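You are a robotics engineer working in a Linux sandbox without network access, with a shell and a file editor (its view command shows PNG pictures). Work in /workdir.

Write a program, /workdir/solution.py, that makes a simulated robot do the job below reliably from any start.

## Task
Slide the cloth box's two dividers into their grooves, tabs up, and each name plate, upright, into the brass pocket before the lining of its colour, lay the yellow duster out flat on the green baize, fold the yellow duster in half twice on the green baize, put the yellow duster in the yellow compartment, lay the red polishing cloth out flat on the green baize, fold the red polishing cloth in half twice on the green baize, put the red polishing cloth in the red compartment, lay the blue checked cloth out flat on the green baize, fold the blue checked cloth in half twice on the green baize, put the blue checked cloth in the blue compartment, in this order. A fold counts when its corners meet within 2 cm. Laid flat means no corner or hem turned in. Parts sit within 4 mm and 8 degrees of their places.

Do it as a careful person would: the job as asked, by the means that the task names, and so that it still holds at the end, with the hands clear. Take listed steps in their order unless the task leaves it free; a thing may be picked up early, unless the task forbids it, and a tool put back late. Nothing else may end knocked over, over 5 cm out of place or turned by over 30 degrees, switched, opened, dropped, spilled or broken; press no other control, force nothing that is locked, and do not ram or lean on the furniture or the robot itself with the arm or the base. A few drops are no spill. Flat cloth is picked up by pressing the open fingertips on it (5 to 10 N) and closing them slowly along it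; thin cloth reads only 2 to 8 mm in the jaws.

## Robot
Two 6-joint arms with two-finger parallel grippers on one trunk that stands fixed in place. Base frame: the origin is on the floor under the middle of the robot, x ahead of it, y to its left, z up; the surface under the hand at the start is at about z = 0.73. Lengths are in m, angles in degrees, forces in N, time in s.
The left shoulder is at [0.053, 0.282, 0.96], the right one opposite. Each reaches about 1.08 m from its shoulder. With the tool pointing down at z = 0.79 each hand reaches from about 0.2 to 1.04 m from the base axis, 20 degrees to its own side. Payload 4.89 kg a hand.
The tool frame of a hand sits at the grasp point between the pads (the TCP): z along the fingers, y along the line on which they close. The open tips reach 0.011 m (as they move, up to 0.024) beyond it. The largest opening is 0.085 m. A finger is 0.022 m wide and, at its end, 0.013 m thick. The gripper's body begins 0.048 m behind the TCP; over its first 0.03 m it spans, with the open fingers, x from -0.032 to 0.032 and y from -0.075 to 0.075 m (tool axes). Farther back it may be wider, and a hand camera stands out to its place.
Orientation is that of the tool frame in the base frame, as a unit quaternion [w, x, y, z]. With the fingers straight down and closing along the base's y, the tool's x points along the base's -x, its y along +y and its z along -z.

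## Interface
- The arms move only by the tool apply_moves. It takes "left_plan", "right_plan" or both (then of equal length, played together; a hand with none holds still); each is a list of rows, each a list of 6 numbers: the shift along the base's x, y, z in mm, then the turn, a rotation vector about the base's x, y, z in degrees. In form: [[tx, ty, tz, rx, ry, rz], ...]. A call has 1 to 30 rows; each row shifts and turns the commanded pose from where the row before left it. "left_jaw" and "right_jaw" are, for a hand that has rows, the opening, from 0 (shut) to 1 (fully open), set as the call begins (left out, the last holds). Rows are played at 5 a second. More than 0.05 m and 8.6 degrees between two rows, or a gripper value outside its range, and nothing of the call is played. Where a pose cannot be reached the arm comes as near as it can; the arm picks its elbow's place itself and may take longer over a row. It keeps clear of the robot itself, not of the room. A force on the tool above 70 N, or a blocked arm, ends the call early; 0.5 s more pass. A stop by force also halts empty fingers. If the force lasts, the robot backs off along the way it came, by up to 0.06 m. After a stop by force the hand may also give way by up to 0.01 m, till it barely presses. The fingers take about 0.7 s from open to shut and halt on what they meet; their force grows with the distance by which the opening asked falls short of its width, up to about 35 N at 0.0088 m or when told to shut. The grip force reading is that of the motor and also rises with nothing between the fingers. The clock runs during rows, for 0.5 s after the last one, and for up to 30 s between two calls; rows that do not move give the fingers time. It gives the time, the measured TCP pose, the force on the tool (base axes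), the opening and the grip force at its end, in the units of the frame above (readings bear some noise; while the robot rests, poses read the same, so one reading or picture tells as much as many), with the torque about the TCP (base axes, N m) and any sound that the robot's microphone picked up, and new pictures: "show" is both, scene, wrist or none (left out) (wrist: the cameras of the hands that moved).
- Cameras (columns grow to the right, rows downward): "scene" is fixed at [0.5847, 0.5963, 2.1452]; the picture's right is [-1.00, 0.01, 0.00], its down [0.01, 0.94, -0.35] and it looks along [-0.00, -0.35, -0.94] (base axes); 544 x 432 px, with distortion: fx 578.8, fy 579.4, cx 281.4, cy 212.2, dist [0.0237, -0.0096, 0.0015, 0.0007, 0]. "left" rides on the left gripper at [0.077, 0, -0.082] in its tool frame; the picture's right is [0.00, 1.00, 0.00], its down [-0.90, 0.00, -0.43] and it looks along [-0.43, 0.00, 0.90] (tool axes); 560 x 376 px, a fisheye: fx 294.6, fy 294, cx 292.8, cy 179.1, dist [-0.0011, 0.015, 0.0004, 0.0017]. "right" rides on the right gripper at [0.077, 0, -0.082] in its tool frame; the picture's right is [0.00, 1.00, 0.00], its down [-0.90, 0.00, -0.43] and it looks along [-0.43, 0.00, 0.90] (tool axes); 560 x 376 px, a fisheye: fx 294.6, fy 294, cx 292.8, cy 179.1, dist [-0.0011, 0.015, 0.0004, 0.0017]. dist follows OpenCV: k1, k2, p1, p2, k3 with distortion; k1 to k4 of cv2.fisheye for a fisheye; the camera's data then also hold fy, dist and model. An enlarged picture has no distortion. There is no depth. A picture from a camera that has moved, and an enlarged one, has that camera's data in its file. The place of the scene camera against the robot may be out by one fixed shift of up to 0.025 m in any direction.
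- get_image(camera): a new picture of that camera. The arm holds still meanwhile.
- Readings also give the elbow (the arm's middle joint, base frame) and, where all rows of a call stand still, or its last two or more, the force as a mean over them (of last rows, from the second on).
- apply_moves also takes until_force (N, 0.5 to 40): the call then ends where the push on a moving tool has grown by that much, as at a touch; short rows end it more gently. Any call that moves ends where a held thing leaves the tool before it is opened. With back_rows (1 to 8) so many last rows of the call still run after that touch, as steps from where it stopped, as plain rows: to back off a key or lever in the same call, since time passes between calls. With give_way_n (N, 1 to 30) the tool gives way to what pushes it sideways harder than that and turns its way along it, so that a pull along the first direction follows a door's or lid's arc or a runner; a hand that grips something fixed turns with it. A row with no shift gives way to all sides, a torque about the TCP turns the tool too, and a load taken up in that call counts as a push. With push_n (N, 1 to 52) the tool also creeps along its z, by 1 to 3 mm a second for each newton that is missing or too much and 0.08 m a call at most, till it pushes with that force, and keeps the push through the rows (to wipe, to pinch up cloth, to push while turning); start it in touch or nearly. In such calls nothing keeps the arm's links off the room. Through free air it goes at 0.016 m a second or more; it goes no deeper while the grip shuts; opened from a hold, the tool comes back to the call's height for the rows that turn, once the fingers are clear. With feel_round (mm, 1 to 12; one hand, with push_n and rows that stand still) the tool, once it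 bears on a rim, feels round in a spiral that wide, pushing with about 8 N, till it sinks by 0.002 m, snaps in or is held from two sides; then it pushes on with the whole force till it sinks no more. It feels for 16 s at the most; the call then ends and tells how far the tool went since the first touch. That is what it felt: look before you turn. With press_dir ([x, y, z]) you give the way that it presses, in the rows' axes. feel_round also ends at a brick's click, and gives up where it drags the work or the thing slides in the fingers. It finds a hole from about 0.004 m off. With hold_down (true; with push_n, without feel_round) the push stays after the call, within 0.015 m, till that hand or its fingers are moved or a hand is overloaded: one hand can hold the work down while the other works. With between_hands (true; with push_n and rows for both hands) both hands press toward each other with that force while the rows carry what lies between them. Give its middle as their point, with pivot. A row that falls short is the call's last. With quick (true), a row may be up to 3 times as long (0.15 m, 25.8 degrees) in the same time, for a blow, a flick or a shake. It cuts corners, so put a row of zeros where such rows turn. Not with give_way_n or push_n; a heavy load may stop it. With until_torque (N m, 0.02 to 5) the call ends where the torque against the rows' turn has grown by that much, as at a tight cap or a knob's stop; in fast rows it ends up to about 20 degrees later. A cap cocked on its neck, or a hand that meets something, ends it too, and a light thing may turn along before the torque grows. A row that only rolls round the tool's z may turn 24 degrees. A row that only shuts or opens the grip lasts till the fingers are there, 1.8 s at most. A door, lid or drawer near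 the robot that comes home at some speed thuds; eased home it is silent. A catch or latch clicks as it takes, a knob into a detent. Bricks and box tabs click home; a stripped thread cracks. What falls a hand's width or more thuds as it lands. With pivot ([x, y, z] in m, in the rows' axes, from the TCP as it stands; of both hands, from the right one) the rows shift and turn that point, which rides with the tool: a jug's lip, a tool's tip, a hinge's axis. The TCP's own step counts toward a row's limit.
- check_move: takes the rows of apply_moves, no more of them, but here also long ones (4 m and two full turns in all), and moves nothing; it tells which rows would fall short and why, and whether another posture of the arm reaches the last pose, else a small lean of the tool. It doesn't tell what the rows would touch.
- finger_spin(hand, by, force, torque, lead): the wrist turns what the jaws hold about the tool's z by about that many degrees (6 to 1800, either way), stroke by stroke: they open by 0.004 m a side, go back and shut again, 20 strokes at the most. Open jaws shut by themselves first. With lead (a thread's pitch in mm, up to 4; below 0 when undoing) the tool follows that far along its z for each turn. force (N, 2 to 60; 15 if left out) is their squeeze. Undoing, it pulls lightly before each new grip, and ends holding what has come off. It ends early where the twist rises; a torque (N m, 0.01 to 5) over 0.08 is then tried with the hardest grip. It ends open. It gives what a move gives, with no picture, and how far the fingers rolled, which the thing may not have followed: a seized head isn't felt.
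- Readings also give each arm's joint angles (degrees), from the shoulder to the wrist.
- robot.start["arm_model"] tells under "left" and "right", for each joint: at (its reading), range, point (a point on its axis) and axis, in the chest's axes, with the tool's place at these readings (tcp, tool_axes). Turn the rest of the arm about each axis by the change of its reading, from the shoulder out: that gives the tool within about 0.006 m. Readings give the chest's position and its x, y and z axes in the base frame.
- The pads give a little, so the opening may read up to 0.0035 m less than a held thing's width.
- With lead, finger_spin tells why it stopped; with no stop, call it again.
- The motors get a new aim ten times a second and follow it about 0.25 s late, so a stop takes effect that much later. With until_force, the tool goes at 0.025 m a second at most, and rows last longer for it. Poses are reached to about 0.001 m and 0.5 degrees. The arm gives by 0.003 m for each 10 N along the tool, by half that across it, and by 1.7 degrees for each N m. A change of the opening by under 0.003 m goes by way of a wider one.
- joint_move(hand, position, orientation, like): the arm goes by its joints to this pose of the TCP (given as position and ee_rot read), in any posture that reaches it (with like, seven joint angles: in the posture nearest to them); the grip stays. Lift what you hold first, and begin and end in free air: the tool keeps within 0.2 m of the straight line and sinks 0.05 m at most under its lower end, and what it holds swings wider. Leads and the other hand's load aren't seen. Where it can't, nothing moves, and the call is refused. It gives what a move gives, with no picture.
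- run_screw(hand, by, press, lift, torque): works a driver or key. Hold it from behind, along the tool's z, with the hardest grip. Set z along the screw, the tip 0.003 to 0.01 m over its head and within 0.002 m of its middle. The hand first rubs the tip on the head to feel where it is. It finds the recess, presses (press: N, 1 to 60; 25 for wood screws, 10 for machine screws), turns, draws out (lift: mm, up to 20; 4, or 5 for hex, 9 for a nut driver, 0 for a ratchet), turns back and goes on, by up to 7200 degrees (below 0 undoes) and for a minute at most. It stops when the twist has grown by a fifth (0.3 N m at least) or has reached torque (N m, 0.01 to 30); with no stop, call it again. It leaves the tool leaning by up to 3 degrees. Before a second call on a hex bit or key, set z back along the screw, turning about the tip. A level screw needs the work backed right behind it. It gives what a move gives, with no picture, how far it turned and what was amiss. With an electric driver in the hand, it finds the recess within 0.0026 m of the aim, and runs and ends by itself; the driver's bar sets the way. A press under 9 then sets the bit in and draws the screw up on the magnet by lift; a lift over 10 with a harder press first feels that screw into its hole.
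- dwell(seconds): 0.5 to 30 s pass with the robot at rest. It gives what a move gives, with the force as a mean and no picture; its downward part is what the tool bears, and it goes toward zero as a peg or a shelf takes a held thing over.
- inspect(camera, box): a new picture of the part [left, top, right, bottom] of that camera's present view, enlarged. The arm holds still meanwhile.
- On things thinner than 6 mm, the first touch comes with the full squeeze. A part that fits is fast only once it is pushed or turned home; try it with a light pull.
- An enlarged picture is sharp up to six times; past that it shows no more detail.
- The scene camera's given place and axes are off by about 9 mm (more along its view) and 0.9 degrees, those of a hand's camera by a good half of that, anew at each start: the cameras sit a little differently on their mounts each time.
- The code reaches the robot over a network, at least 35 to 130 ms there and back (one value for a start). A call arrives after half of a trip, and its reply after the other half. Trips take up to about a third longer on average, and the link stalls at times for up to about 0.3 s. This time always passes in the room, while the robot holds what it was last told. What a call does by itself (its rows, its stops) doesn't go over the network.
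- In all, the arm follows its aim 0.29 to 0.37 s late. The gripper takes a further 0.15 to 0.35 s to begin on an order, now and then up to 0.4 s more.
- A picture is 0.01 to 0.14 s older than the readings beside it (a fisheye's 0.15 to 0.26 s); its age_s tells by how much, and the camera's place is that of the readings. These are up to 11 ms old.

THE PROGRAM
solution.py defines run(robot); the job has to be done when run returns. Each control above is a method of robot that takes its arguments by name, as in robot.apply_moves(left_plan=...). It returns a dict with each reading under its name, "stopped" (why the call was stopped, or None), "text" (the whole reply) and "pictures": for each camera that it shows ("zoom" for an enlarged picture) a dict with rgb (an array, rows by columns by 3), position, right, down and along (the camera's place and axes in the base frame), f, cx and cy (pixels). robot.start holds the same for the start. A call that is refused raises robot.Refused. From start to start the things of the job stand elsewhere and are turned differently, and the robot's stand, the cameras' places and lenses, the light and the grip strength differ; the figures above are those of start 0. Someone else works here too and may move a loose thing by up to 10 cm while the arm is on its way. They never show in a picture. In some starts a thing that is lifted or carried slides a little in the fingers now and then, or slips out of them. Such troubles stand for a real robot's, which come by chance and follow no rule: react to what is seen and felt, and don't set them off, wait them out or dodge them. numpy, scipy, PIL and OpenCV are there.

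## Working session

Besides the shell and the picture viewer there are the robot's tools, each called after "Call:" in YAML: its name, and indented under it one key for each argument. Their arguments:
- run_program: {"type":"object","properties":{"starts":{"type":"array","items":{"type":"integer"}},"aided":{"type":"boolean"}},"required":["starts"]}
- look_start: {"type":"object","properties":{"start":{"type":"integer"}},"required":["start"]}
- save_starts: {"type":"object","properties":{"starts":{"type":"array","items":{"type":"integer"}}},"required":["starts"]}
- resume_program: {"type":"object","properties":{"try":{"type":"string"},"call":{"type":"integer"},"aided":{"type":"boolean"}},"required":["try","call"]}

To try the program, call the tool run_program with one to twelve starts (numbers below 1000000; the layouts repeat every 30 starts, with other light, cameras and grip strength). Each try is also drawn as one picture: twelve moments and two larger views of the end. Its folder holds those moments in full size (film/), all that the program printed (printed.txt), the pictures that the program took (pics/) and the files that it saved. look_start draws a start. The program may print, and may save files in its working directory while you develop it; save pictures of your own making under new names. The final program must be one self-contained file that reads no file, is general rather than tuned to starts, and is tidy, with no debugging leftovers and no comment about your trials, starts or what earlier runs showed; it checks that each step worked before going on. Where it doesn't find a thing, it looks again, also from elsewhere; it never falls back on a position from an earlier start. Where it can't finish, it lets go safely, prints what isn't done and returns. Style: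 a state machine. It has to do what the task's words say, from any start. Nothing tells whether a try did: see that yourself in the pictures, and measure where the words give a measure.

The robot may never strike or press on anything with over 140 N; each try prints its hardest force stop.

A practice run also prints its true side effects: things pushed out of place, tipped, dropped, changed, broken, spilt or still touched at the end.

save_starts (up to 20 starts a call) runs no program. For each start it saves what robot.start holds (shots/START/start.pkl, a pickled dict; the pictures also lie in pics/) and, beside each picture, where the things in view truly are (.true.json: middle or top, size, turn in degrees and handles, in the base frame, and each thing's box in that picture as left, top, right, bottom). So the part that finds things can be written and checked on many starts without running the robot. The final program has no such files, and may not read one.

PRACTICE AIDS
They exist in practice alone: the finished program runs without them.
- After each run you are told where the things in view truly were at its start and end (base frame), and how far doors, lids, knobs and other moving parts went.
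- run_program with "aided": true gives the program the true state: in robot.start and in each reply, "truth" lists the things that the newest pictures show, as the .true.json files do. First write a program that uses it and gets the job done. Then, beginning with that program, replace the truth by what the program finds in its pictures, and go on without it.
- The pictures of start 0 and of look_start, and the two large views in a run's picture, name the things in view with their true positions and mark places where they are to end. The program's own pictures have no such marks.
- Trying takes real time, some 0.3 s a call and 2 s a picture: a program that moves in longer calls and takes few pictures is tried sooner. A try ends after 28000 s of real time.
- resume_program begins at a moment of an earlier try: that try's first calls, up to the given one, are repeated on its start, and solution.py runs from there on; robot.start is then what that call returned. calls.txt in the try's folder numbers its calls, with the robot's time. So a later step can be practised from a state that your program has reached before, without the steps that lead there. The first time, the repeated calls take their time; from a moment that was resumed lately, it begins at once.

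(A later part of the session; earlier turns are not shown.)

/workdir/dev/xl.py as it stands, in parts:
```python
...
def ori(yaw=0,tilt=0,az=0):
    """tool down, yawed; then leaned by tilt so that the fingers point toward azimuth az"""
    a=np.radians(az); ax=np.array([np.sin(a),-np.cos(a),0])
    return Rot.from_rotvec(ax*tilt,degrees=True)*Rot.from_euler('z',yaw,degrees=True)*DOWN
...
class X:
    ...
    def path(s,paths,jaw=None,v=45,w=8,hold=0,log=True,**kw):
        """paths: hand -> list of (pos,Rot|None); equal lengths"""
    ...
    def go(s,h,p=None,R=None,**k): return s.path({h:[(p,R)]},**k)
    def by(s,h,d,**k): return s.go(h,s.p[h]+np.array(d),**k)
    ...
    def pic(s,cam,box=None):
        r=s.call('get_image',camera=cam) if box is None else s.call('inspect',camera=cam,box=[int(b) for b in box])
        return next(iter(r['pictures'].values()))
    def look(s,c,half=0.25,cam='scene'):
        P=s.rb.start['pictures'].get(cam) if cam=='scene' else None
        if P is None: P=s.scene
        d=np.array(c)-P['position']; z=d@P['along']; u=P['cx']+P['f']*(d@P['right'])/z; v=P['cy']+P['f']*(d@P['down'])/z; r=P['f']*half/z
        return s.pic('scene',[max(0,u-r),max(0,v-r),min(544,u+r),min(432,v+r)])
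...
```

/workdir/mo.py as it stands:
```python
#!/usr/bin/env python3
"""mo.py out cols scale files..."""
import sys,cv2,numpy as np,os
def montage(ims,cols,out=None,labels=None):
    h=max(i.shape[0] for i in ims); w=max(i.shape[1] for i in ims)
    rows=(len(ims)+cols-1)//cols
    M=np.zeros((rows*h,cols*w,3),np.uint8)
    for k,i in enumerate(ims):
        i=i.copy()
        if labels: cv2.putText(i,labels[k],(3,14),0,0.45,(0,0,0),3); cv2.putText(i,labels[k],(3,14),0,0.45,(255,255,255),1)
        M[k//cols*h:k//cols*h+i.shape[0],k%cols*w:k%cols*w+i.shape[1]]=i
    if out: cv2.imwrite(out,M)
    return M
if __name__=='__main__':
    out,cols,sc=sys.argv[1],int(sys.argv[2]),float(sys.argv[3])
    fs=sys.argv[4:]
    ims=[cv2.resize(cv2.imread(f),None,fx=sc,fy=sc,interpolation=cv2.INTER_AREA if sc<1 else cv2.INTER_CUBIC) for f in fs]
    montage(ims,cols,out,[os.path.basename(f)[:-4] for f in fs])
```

```bash
cd /workdir; ls runs; cat runs/*_start1/printed.txt | cut -c1-260
```

```text
003_start0
004_start0
004_start1
004_start2
004_start4
[[0.531 0.29  0.731]
 [0.587 0.162 0.731]
 [0.694 0.291 0.731]
 [0.593 0.395 0.732]]
#1 t=1.3 real=0.9 right pos=[ 0.6179 -0.4103  1.0283] err=[-0.1 -0.3 -1.7] rot=0.3 F=[-0.5, 0.9, 0.4] w=0.0853 g=0.1 None
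#2 t=3.7 real=1.5 left pos=[0.5929 0.3817 0.7998] err=[-0.9523  1.6758 -0.2   ] rot=0.3 F=[0.1, 0.6, 0.1] w=0.0402 g=0.0 None
#4 t=4.7 real=0.9 left pos=[0.5928 0.381  0.7587] err=[-1.0523  0.9758 -1.3   ] rot=0.1 F=[-0.3, -0.3, -0.3] w=0.0402 g=0.0 None
#5 t=6.1 real=1.8 left pos=[0.5938 0.3803 0.754 ] err=[-0.0523  0.2758  9.    ] rot=0.4 F=[0.9, 0.8, 1.7] w=0.0402 g=0.4 stopped in row 4 (left hand): the force on the tool changed by as much as was asked; the commanded pose now lies on the row's line, as far 
t: 6.1
left_position: [0.5938, 0.3803, 0.754]
left_ee_rot: [0.003, -0.027, 1.0, -0.001]
left_contact_force: [0.9, 0.8, 1.7]
left_wrist_torque: [-0.06, 0.0, 0.03]
left_opening: 0.0402
left_grip_force: 0.4
left_joint angles: [-10.3, 29.8, 0.0, 118.5, 148.5, 89.9, -7.1]
left_elbow: [0.2683, 0.453, 1.3297]
right_position: [0.6174, -0.4101, 1.0287]
right_ee_rot: [0.0, 0.0, 1.0, 0.0]
right_contact_force: [0.0, 0.0, -0.1]
right_wrist_torque: [-0.01, -0.01, -0.01]
right_opening: 0.0853
right_grip_force: 0.0
right_joint angles: [-12.9, 8.8, 0.0, 97.5, 106.2, 90.0, -12.9]
right_elbow: [0.1235, -0.429, 1.3772]
left joints allow a turn about the tool's z of: [160.0, -180.0]
chest position: [-0.0, 0.0001, 0.9601]
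chest axes: [[1.0, 0.0, 0.0], [0.0, 1.0, 0.0], [0.0, 0.0, 1.0]]
stopped in row 4 (left hand): the force on the tool changed by as much as was asked; the commanded pose now lies on the row's line, as far along as the tool got
#6 t=7.6 real=2.7 left pos=[0.5939 0.3803 0.7536] err=[ 0.1  0.  -0.4] rot=0.1 F=[-1.6, -0.3, 6.7] w=0.0406 g=0.6 None
t: 7.6
left_position: [0.5939, 0.3803, 0.7536]
left_ee_rot: [0.003, -0.027, 1.0, -0.002]
left_contact_force: [-1.6, -0.3, 6.7]
left_mean force: [-0.88, 0.04, 5.64]
left_wrist_torque: [-0.18, 0.01, -0.01]
left_opening: 0.0406
left_grip_force: 0.6
left_joint angles: [-10.4, 29.8, 0.0, 118.5, 148.6, 89.7, -7.3]
left_elbow: [0.2683, 0.453, 1.3297]
right_position: [0.6171, -0.4102, 1.0286]
right_ee_rot: [0.0, 0.0, 1.0, 0.0]
right_contact_force: [0.7, 0.6, -0.6]
right_mean force: [-0.1, 0.09, 0.28]
right_wrist_torque: [0.0, 0.01, 0.05]
right_opening: 0.0853
right_grip_force: 0.0
right_joint angles: [-12.9, 8.8, 0.0, 97.5, 106.2, 90.0, -12.9]
right_elbow: [0.1235, -0.429, 1.3772]
left joints allow a turn about the tool's z of: [160.0, -180.0]
chest position: [-0.0001, 0.0, 0.9601]
chest axes: [[1.0, 0.0, 0.0002], [0.0, 1.0, 0.0001], [-0.0002, -0.0001, 1.0]]
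#8 t=10.7 real=4.7 left pos=[0.5944 0.3798 0.7555] err=[ 0.5 -0.5  1.9] rot=0.6 F=[0.4, 1.2, 7.6] w=0.0006 g=35.4 None
t: 10.7
left_position: [0.5944, 0.3798, 0.7555]
left_ee_rot: [0.003, -0.027, 1.0, 0.003]
left_contact_force: [0.4, 1.2, 7.6]
left_mean force: [0.75, 0.97, 7.6]
left_wrist_torque: [0.0, -0.04, 0.01]
left_opening: 0.0006
left_grip_force: 35.4
left_joint angles: [-10.1, 29.7, 0.0, 118.3, 148.3, 90.2, -6.9]
left_elbow: [0.2687, 0.4504, 1.3283]
right_position: [0.6172, -0.4102, 1.0286]
right_ee_rot: [0.0, 0.0, 1.0, 0.0]
right_contact_force: [0.1, -0.2, 0.0]
right_mean force: [-0.09, -0.11, 0.05]
right_wrist_torque: [0.0, 0.03, 0.02]
right_opening: 0.0853
right_grip_force: 0.1
right_joint angles: [-12.9, 8.8, 0.0, 97.5, 106.2, 90.0, -12.9]
right_elbow: [0.1235, -0.429, 1.3772]
left joints allow a turn about the tool's z of: [160.0, -180.0]
chest position: [-0.0001, 0.0, 0.9601]
chest axes: [[1.0, 0.0, 0.0001], [0.0, 1.0, 0.0001], [-0.0001, -0.0001, 1.0]]
#10 t=12.1 real=2.4 left pos=[0.5933 0.3792 0.8125] err=[-1.1 -0.6 -3. ] rot=0.3 F=[0.1, -0.7, -0.6] w=0.0002 g=34.9 None
#12 t=14.5 real=5.2 left pos=[0.5932 0.3819 1.1538] err=[-1.2  2.1 -1.7] rot=0.3 F=[-0.2, 1.1, -0.3] w=0.0002 g=33.9 None
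#13 t=18.3 real=4.7 left pos=[ 0.617  -0.0588  1.1781] err=[-1.   1.2 -1.9] rot=0.5 F=[0.2, 0.3, -0.3] w=0.0002 g=34.0 None
#14 t=21.9 real=4.8 right pos=[ 0.6163 -0.3592  0.9488] err=[-1.7  0.8 -1.2] rot=0.2 F=[0.3, 0.3, -0.2] w=0.0853 g=0.0 None
[[ 0.598 -0.001  0.875]
 [ 0.619 -0.122  0.924]
 [ 0.706 -0.092  0.85 ]
 [ 0.635  0.016  0.844]]
#18 t=23.9 real=2.4 left pos=[ 0.6172 -0.2097  1.0861] err=[-0.8  0.3 -3.9] rot=0.6 F=[0.0, 0.7, -0.4] w=0.0002 g=34.0 None
#19 t=26.9 real=6.3 left pos=[0.6162 0.113  0.7585] err=[-1.8  3.  -1.5] rot=0.6 F=[-0.2, 0.4, 0.0] w=0.0002 g=34.0 None
#20 t=29.1 real=1.9 left pos=[0.6163 0.1128 0.7585] err=[-1.7  2.8 -1.5] rot=0.6 F=[0.4, -0.4, 0.2] w=0.0403 g=0.0 None
#21 t=30.9 real=1.3 left pos=[0.6174 0.2106 0.9566] err=[-0.6  0.6 -3.4] rot=0.5 F=[0.0, 0.2, -0.5] w=0.0403 g=0.1 None
[[ 0.523 -0.104  0.731]
 [ 0.716 -0.181  0.735]
 [ 0.703 -0.018  0.74 ]
 [ 0.61   0.107  0.735]]
total 53.1071560382843
```

```bash
cd /workdir; ls runs/004_start0/pics/*.png | xargs -n1 basename | tr '\n' ' '; F=""; for s in 0 1 2; do F="$F $(ls runs/004_start$s/pics/*.png | grep -v /000_ | sed -n '1p;3p;4p;5p;7p;9p')"; done; python3 mo.py v/a.png 6 0.62 $F
```

```text
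000_left.png 000_right.png 000_scene.png 003_left.png 008_left.png 010_left.png 013_left.png 018_right.png 019_scene.png 020_left.png 026_right.png 027_zoom.png 
```

View /workdir/v/a.png

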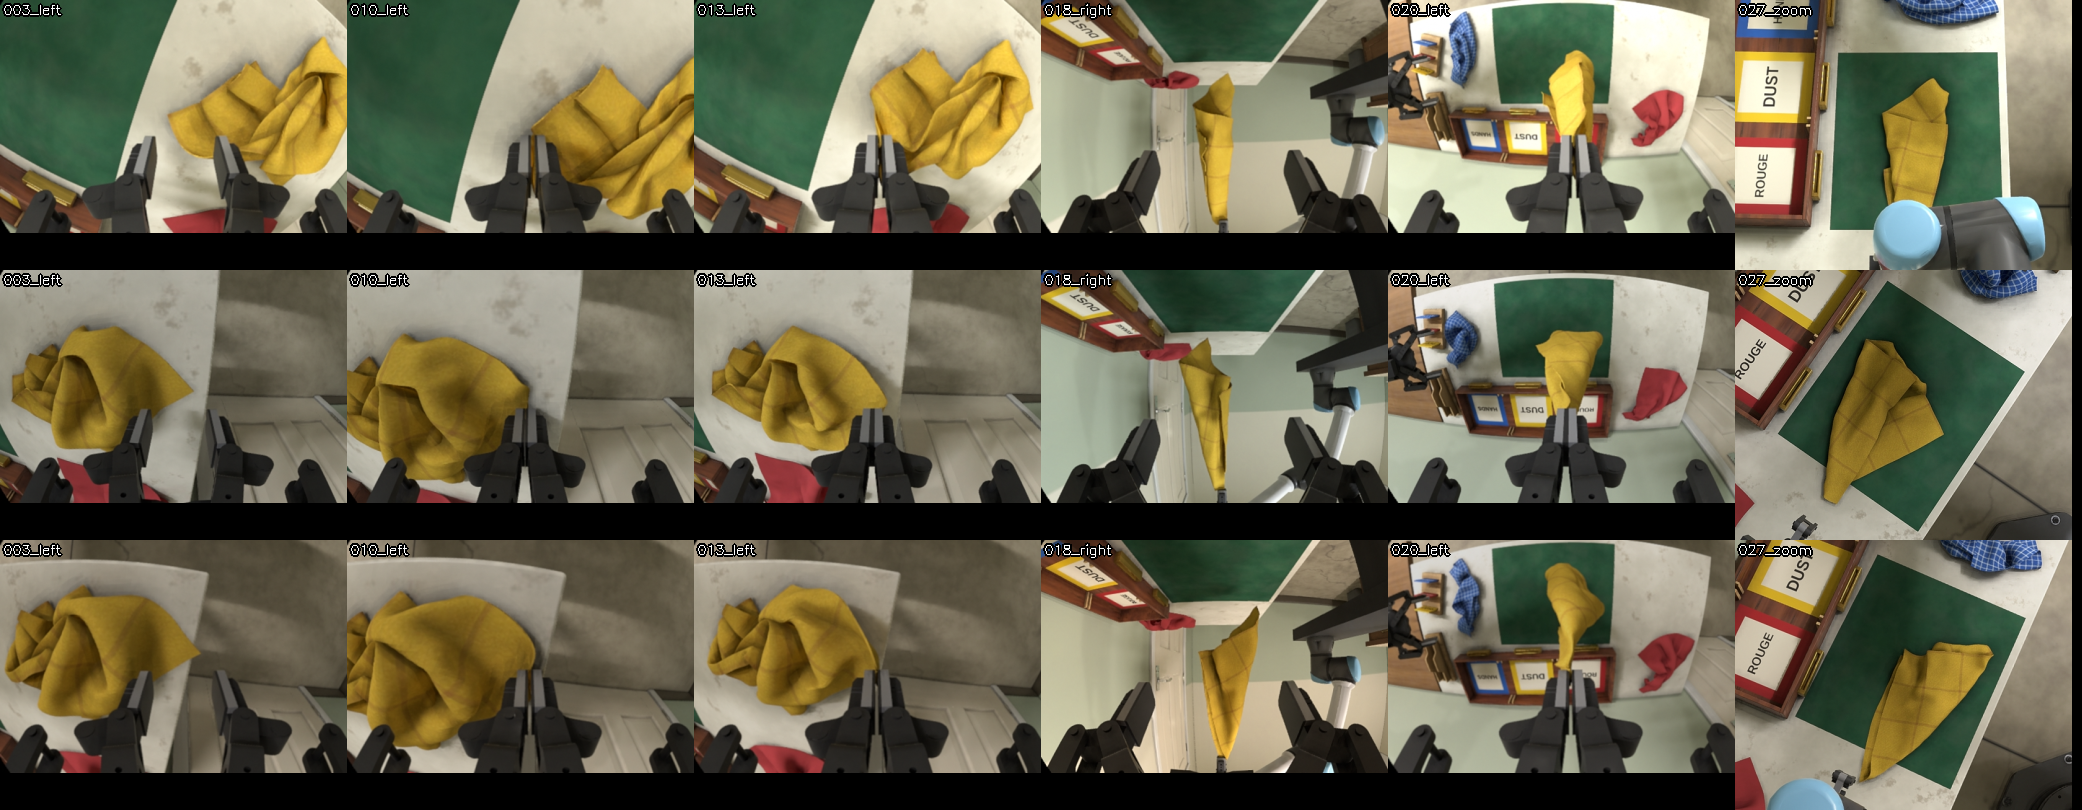

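```bash
cd /workdir; F=""; for s in 1 2 4; do F="$F $(ls runs/004_start$s/pics/*.png | grep -v /000_ | sed -n '3p;5p;9p')"; done; python3 mo.py v/a.png 3 1.1 $F
```

```text
(no output)
```

View /workdir/v/a.png

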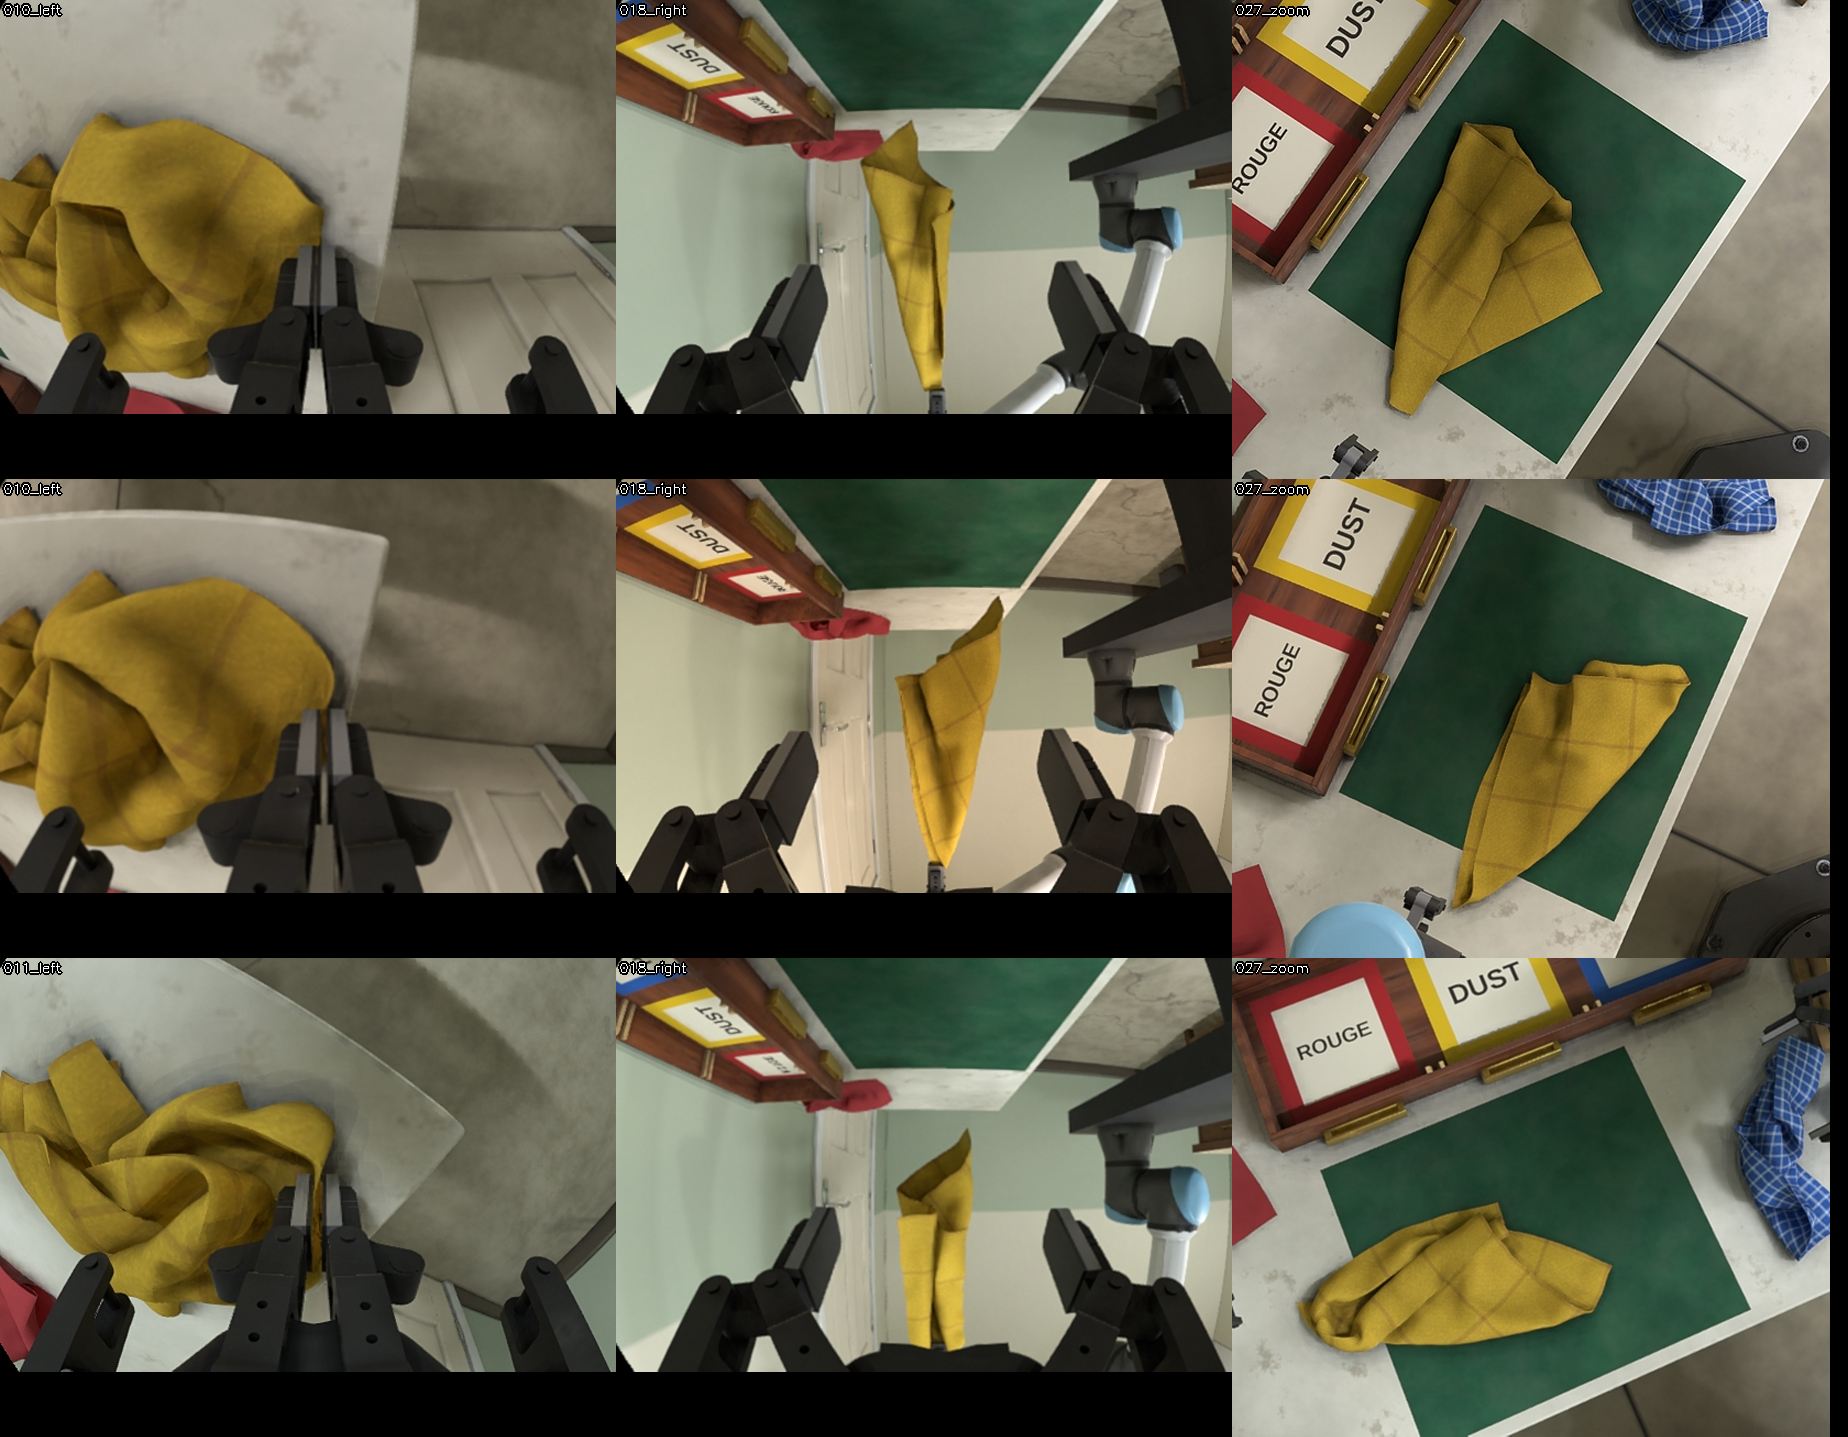

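```bash
cd /workdir; cat > solution.py <<'E'
import sys; sys.path.insert(0,'/workdir/dev')
from xl import *
def run(robot):
    sys.stdout=open('log.txt','w')
    x=X(robot); bz=np.array(x.T['green baize']['top']); D=[]
    def shot(h,tag,box=None):
        p=x.pic(h,box); D.append((tag,h,p,dict(x.r),x.p.get(h),x.R.get(h)))
    def aim(h,target,dist,yaw,lean,az):
        # camera axis leaned from vertical by lean toward az
        R=ori(yaw); R=R*Rot.from_euler('y',25.5,degrees=True)
        a=np.radians(az); R=Rot.from_rotvec(np.array([np.sin(a),-np.cos(a),0])*lean,degrees=True)*R
        ax=R.apply([-0.43,0,0.903]); cam=np.array(target)-ax*dist
        x.go(h,cam-R.apply([0.077,0,-0.082]),R,hold=2)
    for h,o,sg in (('left','right',1),('right','left',-1)):
        x.go(o,bz+[-0.05,-0.45*sg,0.3],ori(0))
        for k,(d,yaw,lean,az,off) in enumerate([(0.40,0,0,0,0.08),(0.30,0,25,0,0.05),(0.33,80,15,80,0.05),(0.36,-80,15,-80,0.05),(0.25,-40,30,-40,0.03),(0.25,40,30,40,0.03),(0.30,150,20,150,0.05)]):
            a=np.radians(yaw)
            if k==6: yaw*=-sg; az=yaw; a=np.radians(yaw)
            aim(h,bz+off*np.array([np.cos(a),np.sin(a),0]),d,yaw,lean,az); shot(h,'cal')
            if k==0: shot(h,'calz',[130,0,450,240])
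        x.go(h,bz+[0,0,0.2],ori(0))
        x.go(h,bz+[0,0,0.03],jaw=0); x.by(h,[0,0,-0.015],until_force=3,v=2); x.go(h,hold=4); D.append(('touch',h,None,dict(x.r),None,None))
        x.by(h,[0,0,0.2],jaw=0.085)
    b=np.array(x.T['yellow compartment']['top']); h='right'
    x.go('left',bz+[-0.05,0.45,0.3],ori(0))
    for dy in (-0.088,0.088):
        x.go(h,b+[-0.02,dy,0.13],ori(0),hold=2); shot(h,'box'); shot(h,'boxz',[220,0,360,110]); shot(h,'boxz',[220,170,360,310])
    x.go(h,b+[-0.04,0,0.11],ori(0),hold=2); shot(h,'box'); shot(h,'boxz',[200,20,390,140])
    x.go(h,b+[-0.12,0,0.09],ori(0,20,0),hold=2); shot(h,'box'); shot(h,'boxz',[200,60,390,240])
    x.go(h,b+[-0.05,0,0.13],ori(-90),hold=2); shot(h,'box')
    x.go(h,b+[-0.05,0,0.13],ori(90),hold=2); shot(h,'box')
    x.go(h,bz+[0,0,0.25],ori(0,50,0),hold=2); shot(h,'wall')
    x.go(h,bz+[0,-0.25,0.30],ori(0,70,0),hold=2); shot(h,'wall')
    x.go(h,bz+[0.15,-0.2,0.30],ori(90,60,90),hold=2); shot(h,'wall')
    for n,yaws in (('slotted block',(0,-90)),('plate block',(0,-90,-170))):
        if n not in x.T: continue
        p=np.array(x.T[n]['centre'])
        for yaw in yaws:
            x.go(h,p+[0,0,0.16],ori(yaw),hold=2); shot(h,n); shot(h,n+'z',[150,0,430,250])
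    x.go(h,bz+[-0.05,-0.45,0.3],ori(0))
    p=x.look(bz); D.append(('scene','scene',p,dict(x.r),None,None))
    pickle.dump((D,x.T),open('data.pkl','wb'))
    sys.stdout.flush()
E
```

```text
(no output)
```

Call:
run_program:
  starts: [0,7]
  aided: true

```text
start 0: the program ran to its end; ended at 126 s after 84 calls; force stops 1, the hardest at 70 N; side effects: none; picture: runs/005_start0/film.png
truly, at the start (base frame, m): cloth box middle [0.885, -0.061, 0.755], turned -91.0 degrees; divider middle [0.816, -0.378, 0.768], turned -88.0 degrees; divider middle [0.818, -0.422, 0.768], turned -88.0 degrees; red name plate middle [0.58, -0.386, 0.766], turned -109.0 degrees; yellow name plate middle [0.625, -0.402, 0.766], turned -109.0 degrees; blue name plate middle [0.535, -0.37, 0.766], turned -109.0 degrees; yellow duster middle [0.57, 0.346, 0.747]; green baize top [0.618, 0.04, 0.73], turned -90.0 degrees; yellow compartment top [0.892, -0.061, 0.736], turned -91.0 degrees; red polishing cloth middle [0.835, 0.399, 0.746]; red compartment top [0.897, 0.115, 0.736], turned -91.0 degrees; blue checked cloth middle [0.592, -0.246, 0.744]; blue compartment top [0.888, -0.237, 0.736], turned -91.0 degrees; plate block middle [0.58, -0.386, 0.74], turned -109.0 degrees; slotted block middle [0.817, -0.4, 0.74], turned -88.0 degrees
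truly, at the end (base frame, m): cloth box middle [0.885, -0.061, 0.755], turned -91.0 degrees; divider middle [0.816, -0.378, 0.768], turned -88.0 degrees; divider middle [0.818, -0.422, 0.768], turned -88.0 degrees; red name plate middle [0.58, -0.386, 0.766], turned -109.0 degrees; yellow name plate middle [0.625, -0.402, 0.766], turned -109.0 degrees; blue name plate middle [0.535, -0.37, 0.766], turned -109.0 degrees; yellow duster middle [0.57, 0.346, 0.747]; green baize top [0.618, 0.04, 0.73], turned -90.0 degrees; yellow compartment top [0.892, -0.061, 0.736], turned -91.0 degrees; red polishing cloth middle [0.835, 0.399, 0.746]; red compartment top [0.897, 0.115, 0.736], turned -91.0 degrees; blue checked cloth middle [0.592, -0.246, 0.744]; blue compartment top [0.888, -0.237, 0.736], turned -91.0 degrees; plate block middle [0.58, -0.386, 0.74], turned -109.0 degrees; slotted block middle [0.817, -0.4, 0.74], turned -88.0 degrees

start 7: the program ran to its end; ended at 126 s after 84 calls; force stops 1, the hardest at 70 N; side effects: none; picture: runs/005_start7/film.png
truly, at the start (base frame, m): cloth box middle [0.906, -0.059, 0.755], turned 91.0 degrees; divider middle [0.808, -0.385, 0.768], turned -91.0 degrees; divider middle [0.808, -0.429, 0.768], turned -91.0 degrees; red name plate middle [0.608, -0.37, 0.766], turned -94.0 degrees; yellow name plate middle [0.656, -0.374, 0.766], turned -94.0 degrees; blue name plate middle [0.56, -0.367, 0.766], turned -94.0 degrees; yellow duster middle [0.623, 0.388, 0.745]; green baize top [0.667, 0.04, 0.73], turned -90.0 degrees; yellow compartment top [0.899, -0.059, 0.736], turned 91.0 degrees; red polishing cloth middle [0.91, 0.385, 0.747]; red compartment top [0.904, -0.235,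 0.736], turned 91.0 degrees; blue checked cloth middle [0.654, -0.219, 0.747]; blue compartment top [0.895, 0.117, 0.736], turned 91.0 degrees; plate block middle [0.608, -0.37, 0.74], turned -94.0 degrees; slotted block middle [0.808, -0.407, 0.74], turned -91.0 degrees
truly, at the end (base frame, m): cloth box middle [0.906, -0.059, 0.755], turned 91.0 degrees; divider middle [0.808, -0.385, 0.768], turned -91.0 degrees; divider middle [0.808, -0.429, 0.768], turned -91.0 degrees; red name plate middle [0.608, -0.37, 0.766], turned -94.0 degrees; yellow name plate middle [0.656, -0.374, 0.766], turned -94.0 degrees; blue name plate middle [0.56, -0.367, 0.766], turned -94.0 degrees; yellow duster middle [0.623, 0.388, 0.745]; green baize top [0.667, 0.04, 0.73], turned -90.0 degrees; yellow compartment top [0.899, -0.059, 0.736], turned 91.0 degrees; red polishing cloth middle [0.91, 0.385, 0.747]; red compartment top [0.904, -0.235, 0.736], turned 91.0 degrees; blue checked cloth middle [0.654, -0.219, 0.747]; blue compartment top [0.895, 0.117, 0.736], turned 91.0 degrees; plate block middle [0.608, -0.37, 0.74], turned -94.0 degrees; slotted block middle [0.808, -0.407, 0.74], turned -91.0 degrees
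```

```bash
cd /workdir; cut -c1-230 runs/005_start0/log.txt | grep -v None$; cut -c1-150 runs/005_start0/log.txt | head -22; python3 - <<'E'
import pickle,cv2,numpy as np
from mo import montage
D,T=pickle.load(open('runs/005_start0/data.pkl','rb'))
S=[(t,p['rgb'][...,::-1]) for t,h,p,*_ in D if p is not None]
c=[s for s in S if s[0]=='cal']
montage([cv2.resize(s[1],None,fx=.5,fy=.5) for s in c],7,'v/a.png')
c=[s for s in S if s[0][:3] in('box','wal')]
montage([cv2.resize(s[1],None,fx=.8,fy=.8,interpolation=cv2.INTER_AREA) for s in c],4,'v/b.png',[s[0] for s in c])
E
```

```text
#18 t=27.6 real=1.6 left pos=[0.6004 0.0426 0.7556] err=[-17.6   2.6  -4.4] rot=150.8 F=[1.0, 0.9, 2.3] w=0.017 g=0.1 stopped in row 4 (left hand): the force on the tool passed its limit at 70 N (the readings are from after the st
#19 t=28.8 real=1.0 left pos=[0.6003 0.0424 0.7557] err=[-0.1 -0.2 15.1] rot=0.0 F=[0.0, 1.5, 1.7] w=0.017 g=0.2 stopped in row 3 (left hand): the force on the tool changed by as much as was asked; the commanded pose now lies on t
#40 t=70.0 real=1.2 right pos=[ 0.5979 -0.0069  0.7548] err=[-20.1 -46.9   9.8] rot=2.8 F=[-0.5, 1.4, 0.8] w=0.0001 g=28.5 stopped in row 7 (right hand): the force on the tool changed by as much as was asked; the commanded pose no
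#1 t=1.8 real=1.1 right pos=[ 0.5678 -0.4097  1.0301] err=[-0.2  0.3  0.1] rot=0.2 F=[-0.2, -0.4, 0.8] w=0.0852 g=0.0 None
#2 t=4.1 real=1.4 left pos=[0.7265 0.0475 1.0224] err=[-5.9531  7.5    -0.5004] rot=1.0 F=[0.5, 0.1, 0.2] w=0.0852 g=0.1 None
#5 t=6.5 real=2.0 left pos=[0.6129 0.047  0.9174] err=[-4.7504  7.     -1.9466] rot=0.9 F=[0.1, -0.7, 1.0] w=0.0852 g=0.0 None
#7 t=9.9 real=1.6 left pos=[0.6163 0.0726 0.9528] err=[-6.1363  7.4403 -1.4003] rot=1.3 F=[0.6, 1.0, -0.1] w=0.0852 g=0.1 None
#9 t=15.3 real=2.8 left pos=[0.6146 0.0315 0.983 ] err=[-6.491   9.0301 -0.1875] rot=1.1 F=[0.2, 0.4, -0.3] w=0.0852 g=0.2 None
#11 t=17.7 real=1.4 left pos=[0.6023 0.0554 0.8708] err=[-6.7492  7.8894 -0.1139] rot=0.9 F=[0.1, -0.3, 0.0] w=0.0852 g=0.1 None
#13 t=21.1 real=2.2 left pos=[0.6033 0.0406 0.8699] err=[-5.7492  8.1106 -1.0139] rot=1.0 F=[0.1, -0.8, 1.0] w=0.0852 g=0.1 None
#15 t=24.9 real=1.9 left pos=[0.6001 0.0418 0.9047] err=[ -3.7451   9.9723 -18.3143] rot=59.1 F=[-0.2, 0.2, 0.3] w=0.0852 g=0.0 None
#17 t=25.9 real=1.0 left pos=[0.6001 0.0418 0.9045] err=[-17.9   1.8 -25.5] rot=150.9 F=[0.1, 0.2, -0.6] w=0.0852 g=0.1 None
#18 t=27.6 real=1.6 left pos=[0.6004 0.0426 0.7556] err=[-17.6   2.6  -4.4] rot=150.8 F=[1.0, 0.9, 2.3] w=0.017 g=0.1 stopped in row 4 (left hand): th
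#19 t=28.8 real=1.0 left pos=[0.6003 0.0424 0.7557] err=[-0.1 -0.2 15.1] rot=0.0 F=[0.0, 1.5, 1.7] w=0.017 g=0.2 stopped in row 3 (left hand): the for
#20 t=30.6 real=1.0 left pos=[0.6002 0.0423 0.7557] err=[-0.1 -0.1  0. ] rot=0.0 F=[-1.0, 0.6, 0.5] w=0.017 g=0.0 None
#21 t=32.3 real=1.0 left pos=[0.5992 0.0419 0.9556] err=[-1.1 -0.5 -0.1] rot=0.4 F=[-0.2, -0.1, 0.3] w=0.0851 g=0.1 None
#22 t=37.0 real=3.5 left pos=[0.5681 0.4908 1.0296] err=[ 0.1  0.8 -0.4] rot=0.2 F=[0.4, 0.4, 0.3] w=0.0851 g=0.1 None
#23 t=40.1 real=3.1 right pos=[ 0.7145 -0.0073  1.0238] err=[-17.9531 -47.3      0.8996] rot=2.8 F=[0.3, 0.1, -1.1] w=0.0852 g=0.1 None
#26 t=42.5 real=2.0 right pos=[ 0.5988 -0.0089  0.9196] err=[-18.8504 -48.9      0.2534] rot=2.9 F=[-0.4, -0.4, 0.3] w=0.0852 g=0.0 None
#28 t=46.1 real=3.2 right pos=[0.6041 0.017  0.9555] err=[-18.3363 -48.1597   1.2997] rot=2.9 F=[-0.7, 0.3, 0.2] w=0.0852 g=0.0 None
#30 t=51.5 real=3.4 right pos=[ 0.6023 -0.0249  0.9852] err=[-18.791  -47.3699   2.0125] rot=2.8 F=[0.0, 0.3, 0.9] w=0.0852 g=0.0 None
#32 t=53.9 real=2.7 right pos=[0.589  0.0003 0.8728] err=[-20.0492 -47.2106   1.8861] rot=2.8 F=[-0.1, 0.5, 0.1] w=0.0852 g=0.0 None
#34 t=57.3 real=2.8 right pos=[ 0.5903 -0.0148  0.8725] err=[-18.7492 -47.2894   1.5861] rot=2.8 F=[0.1, -0.1, -0.1] w=0.0852 g=0.2 None
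#36 t=61.3 real=3.6 right pos=[0.5849 0.0001 0.925 ] err=[-18.9451 -48.0723   1.9857] rot=3.0 F=[0.1, -0.6, 0.0] w=0.0852 g=0.0 None
#38 t=65.9 real=3.1 right pos=[ 0.5983 -0.0073  0.9324] err=[-19.7 -47.3   2.4] rot=2.9 F=[0.1, 0.0, -0.7] w=0.0852 g=0.1 None
```

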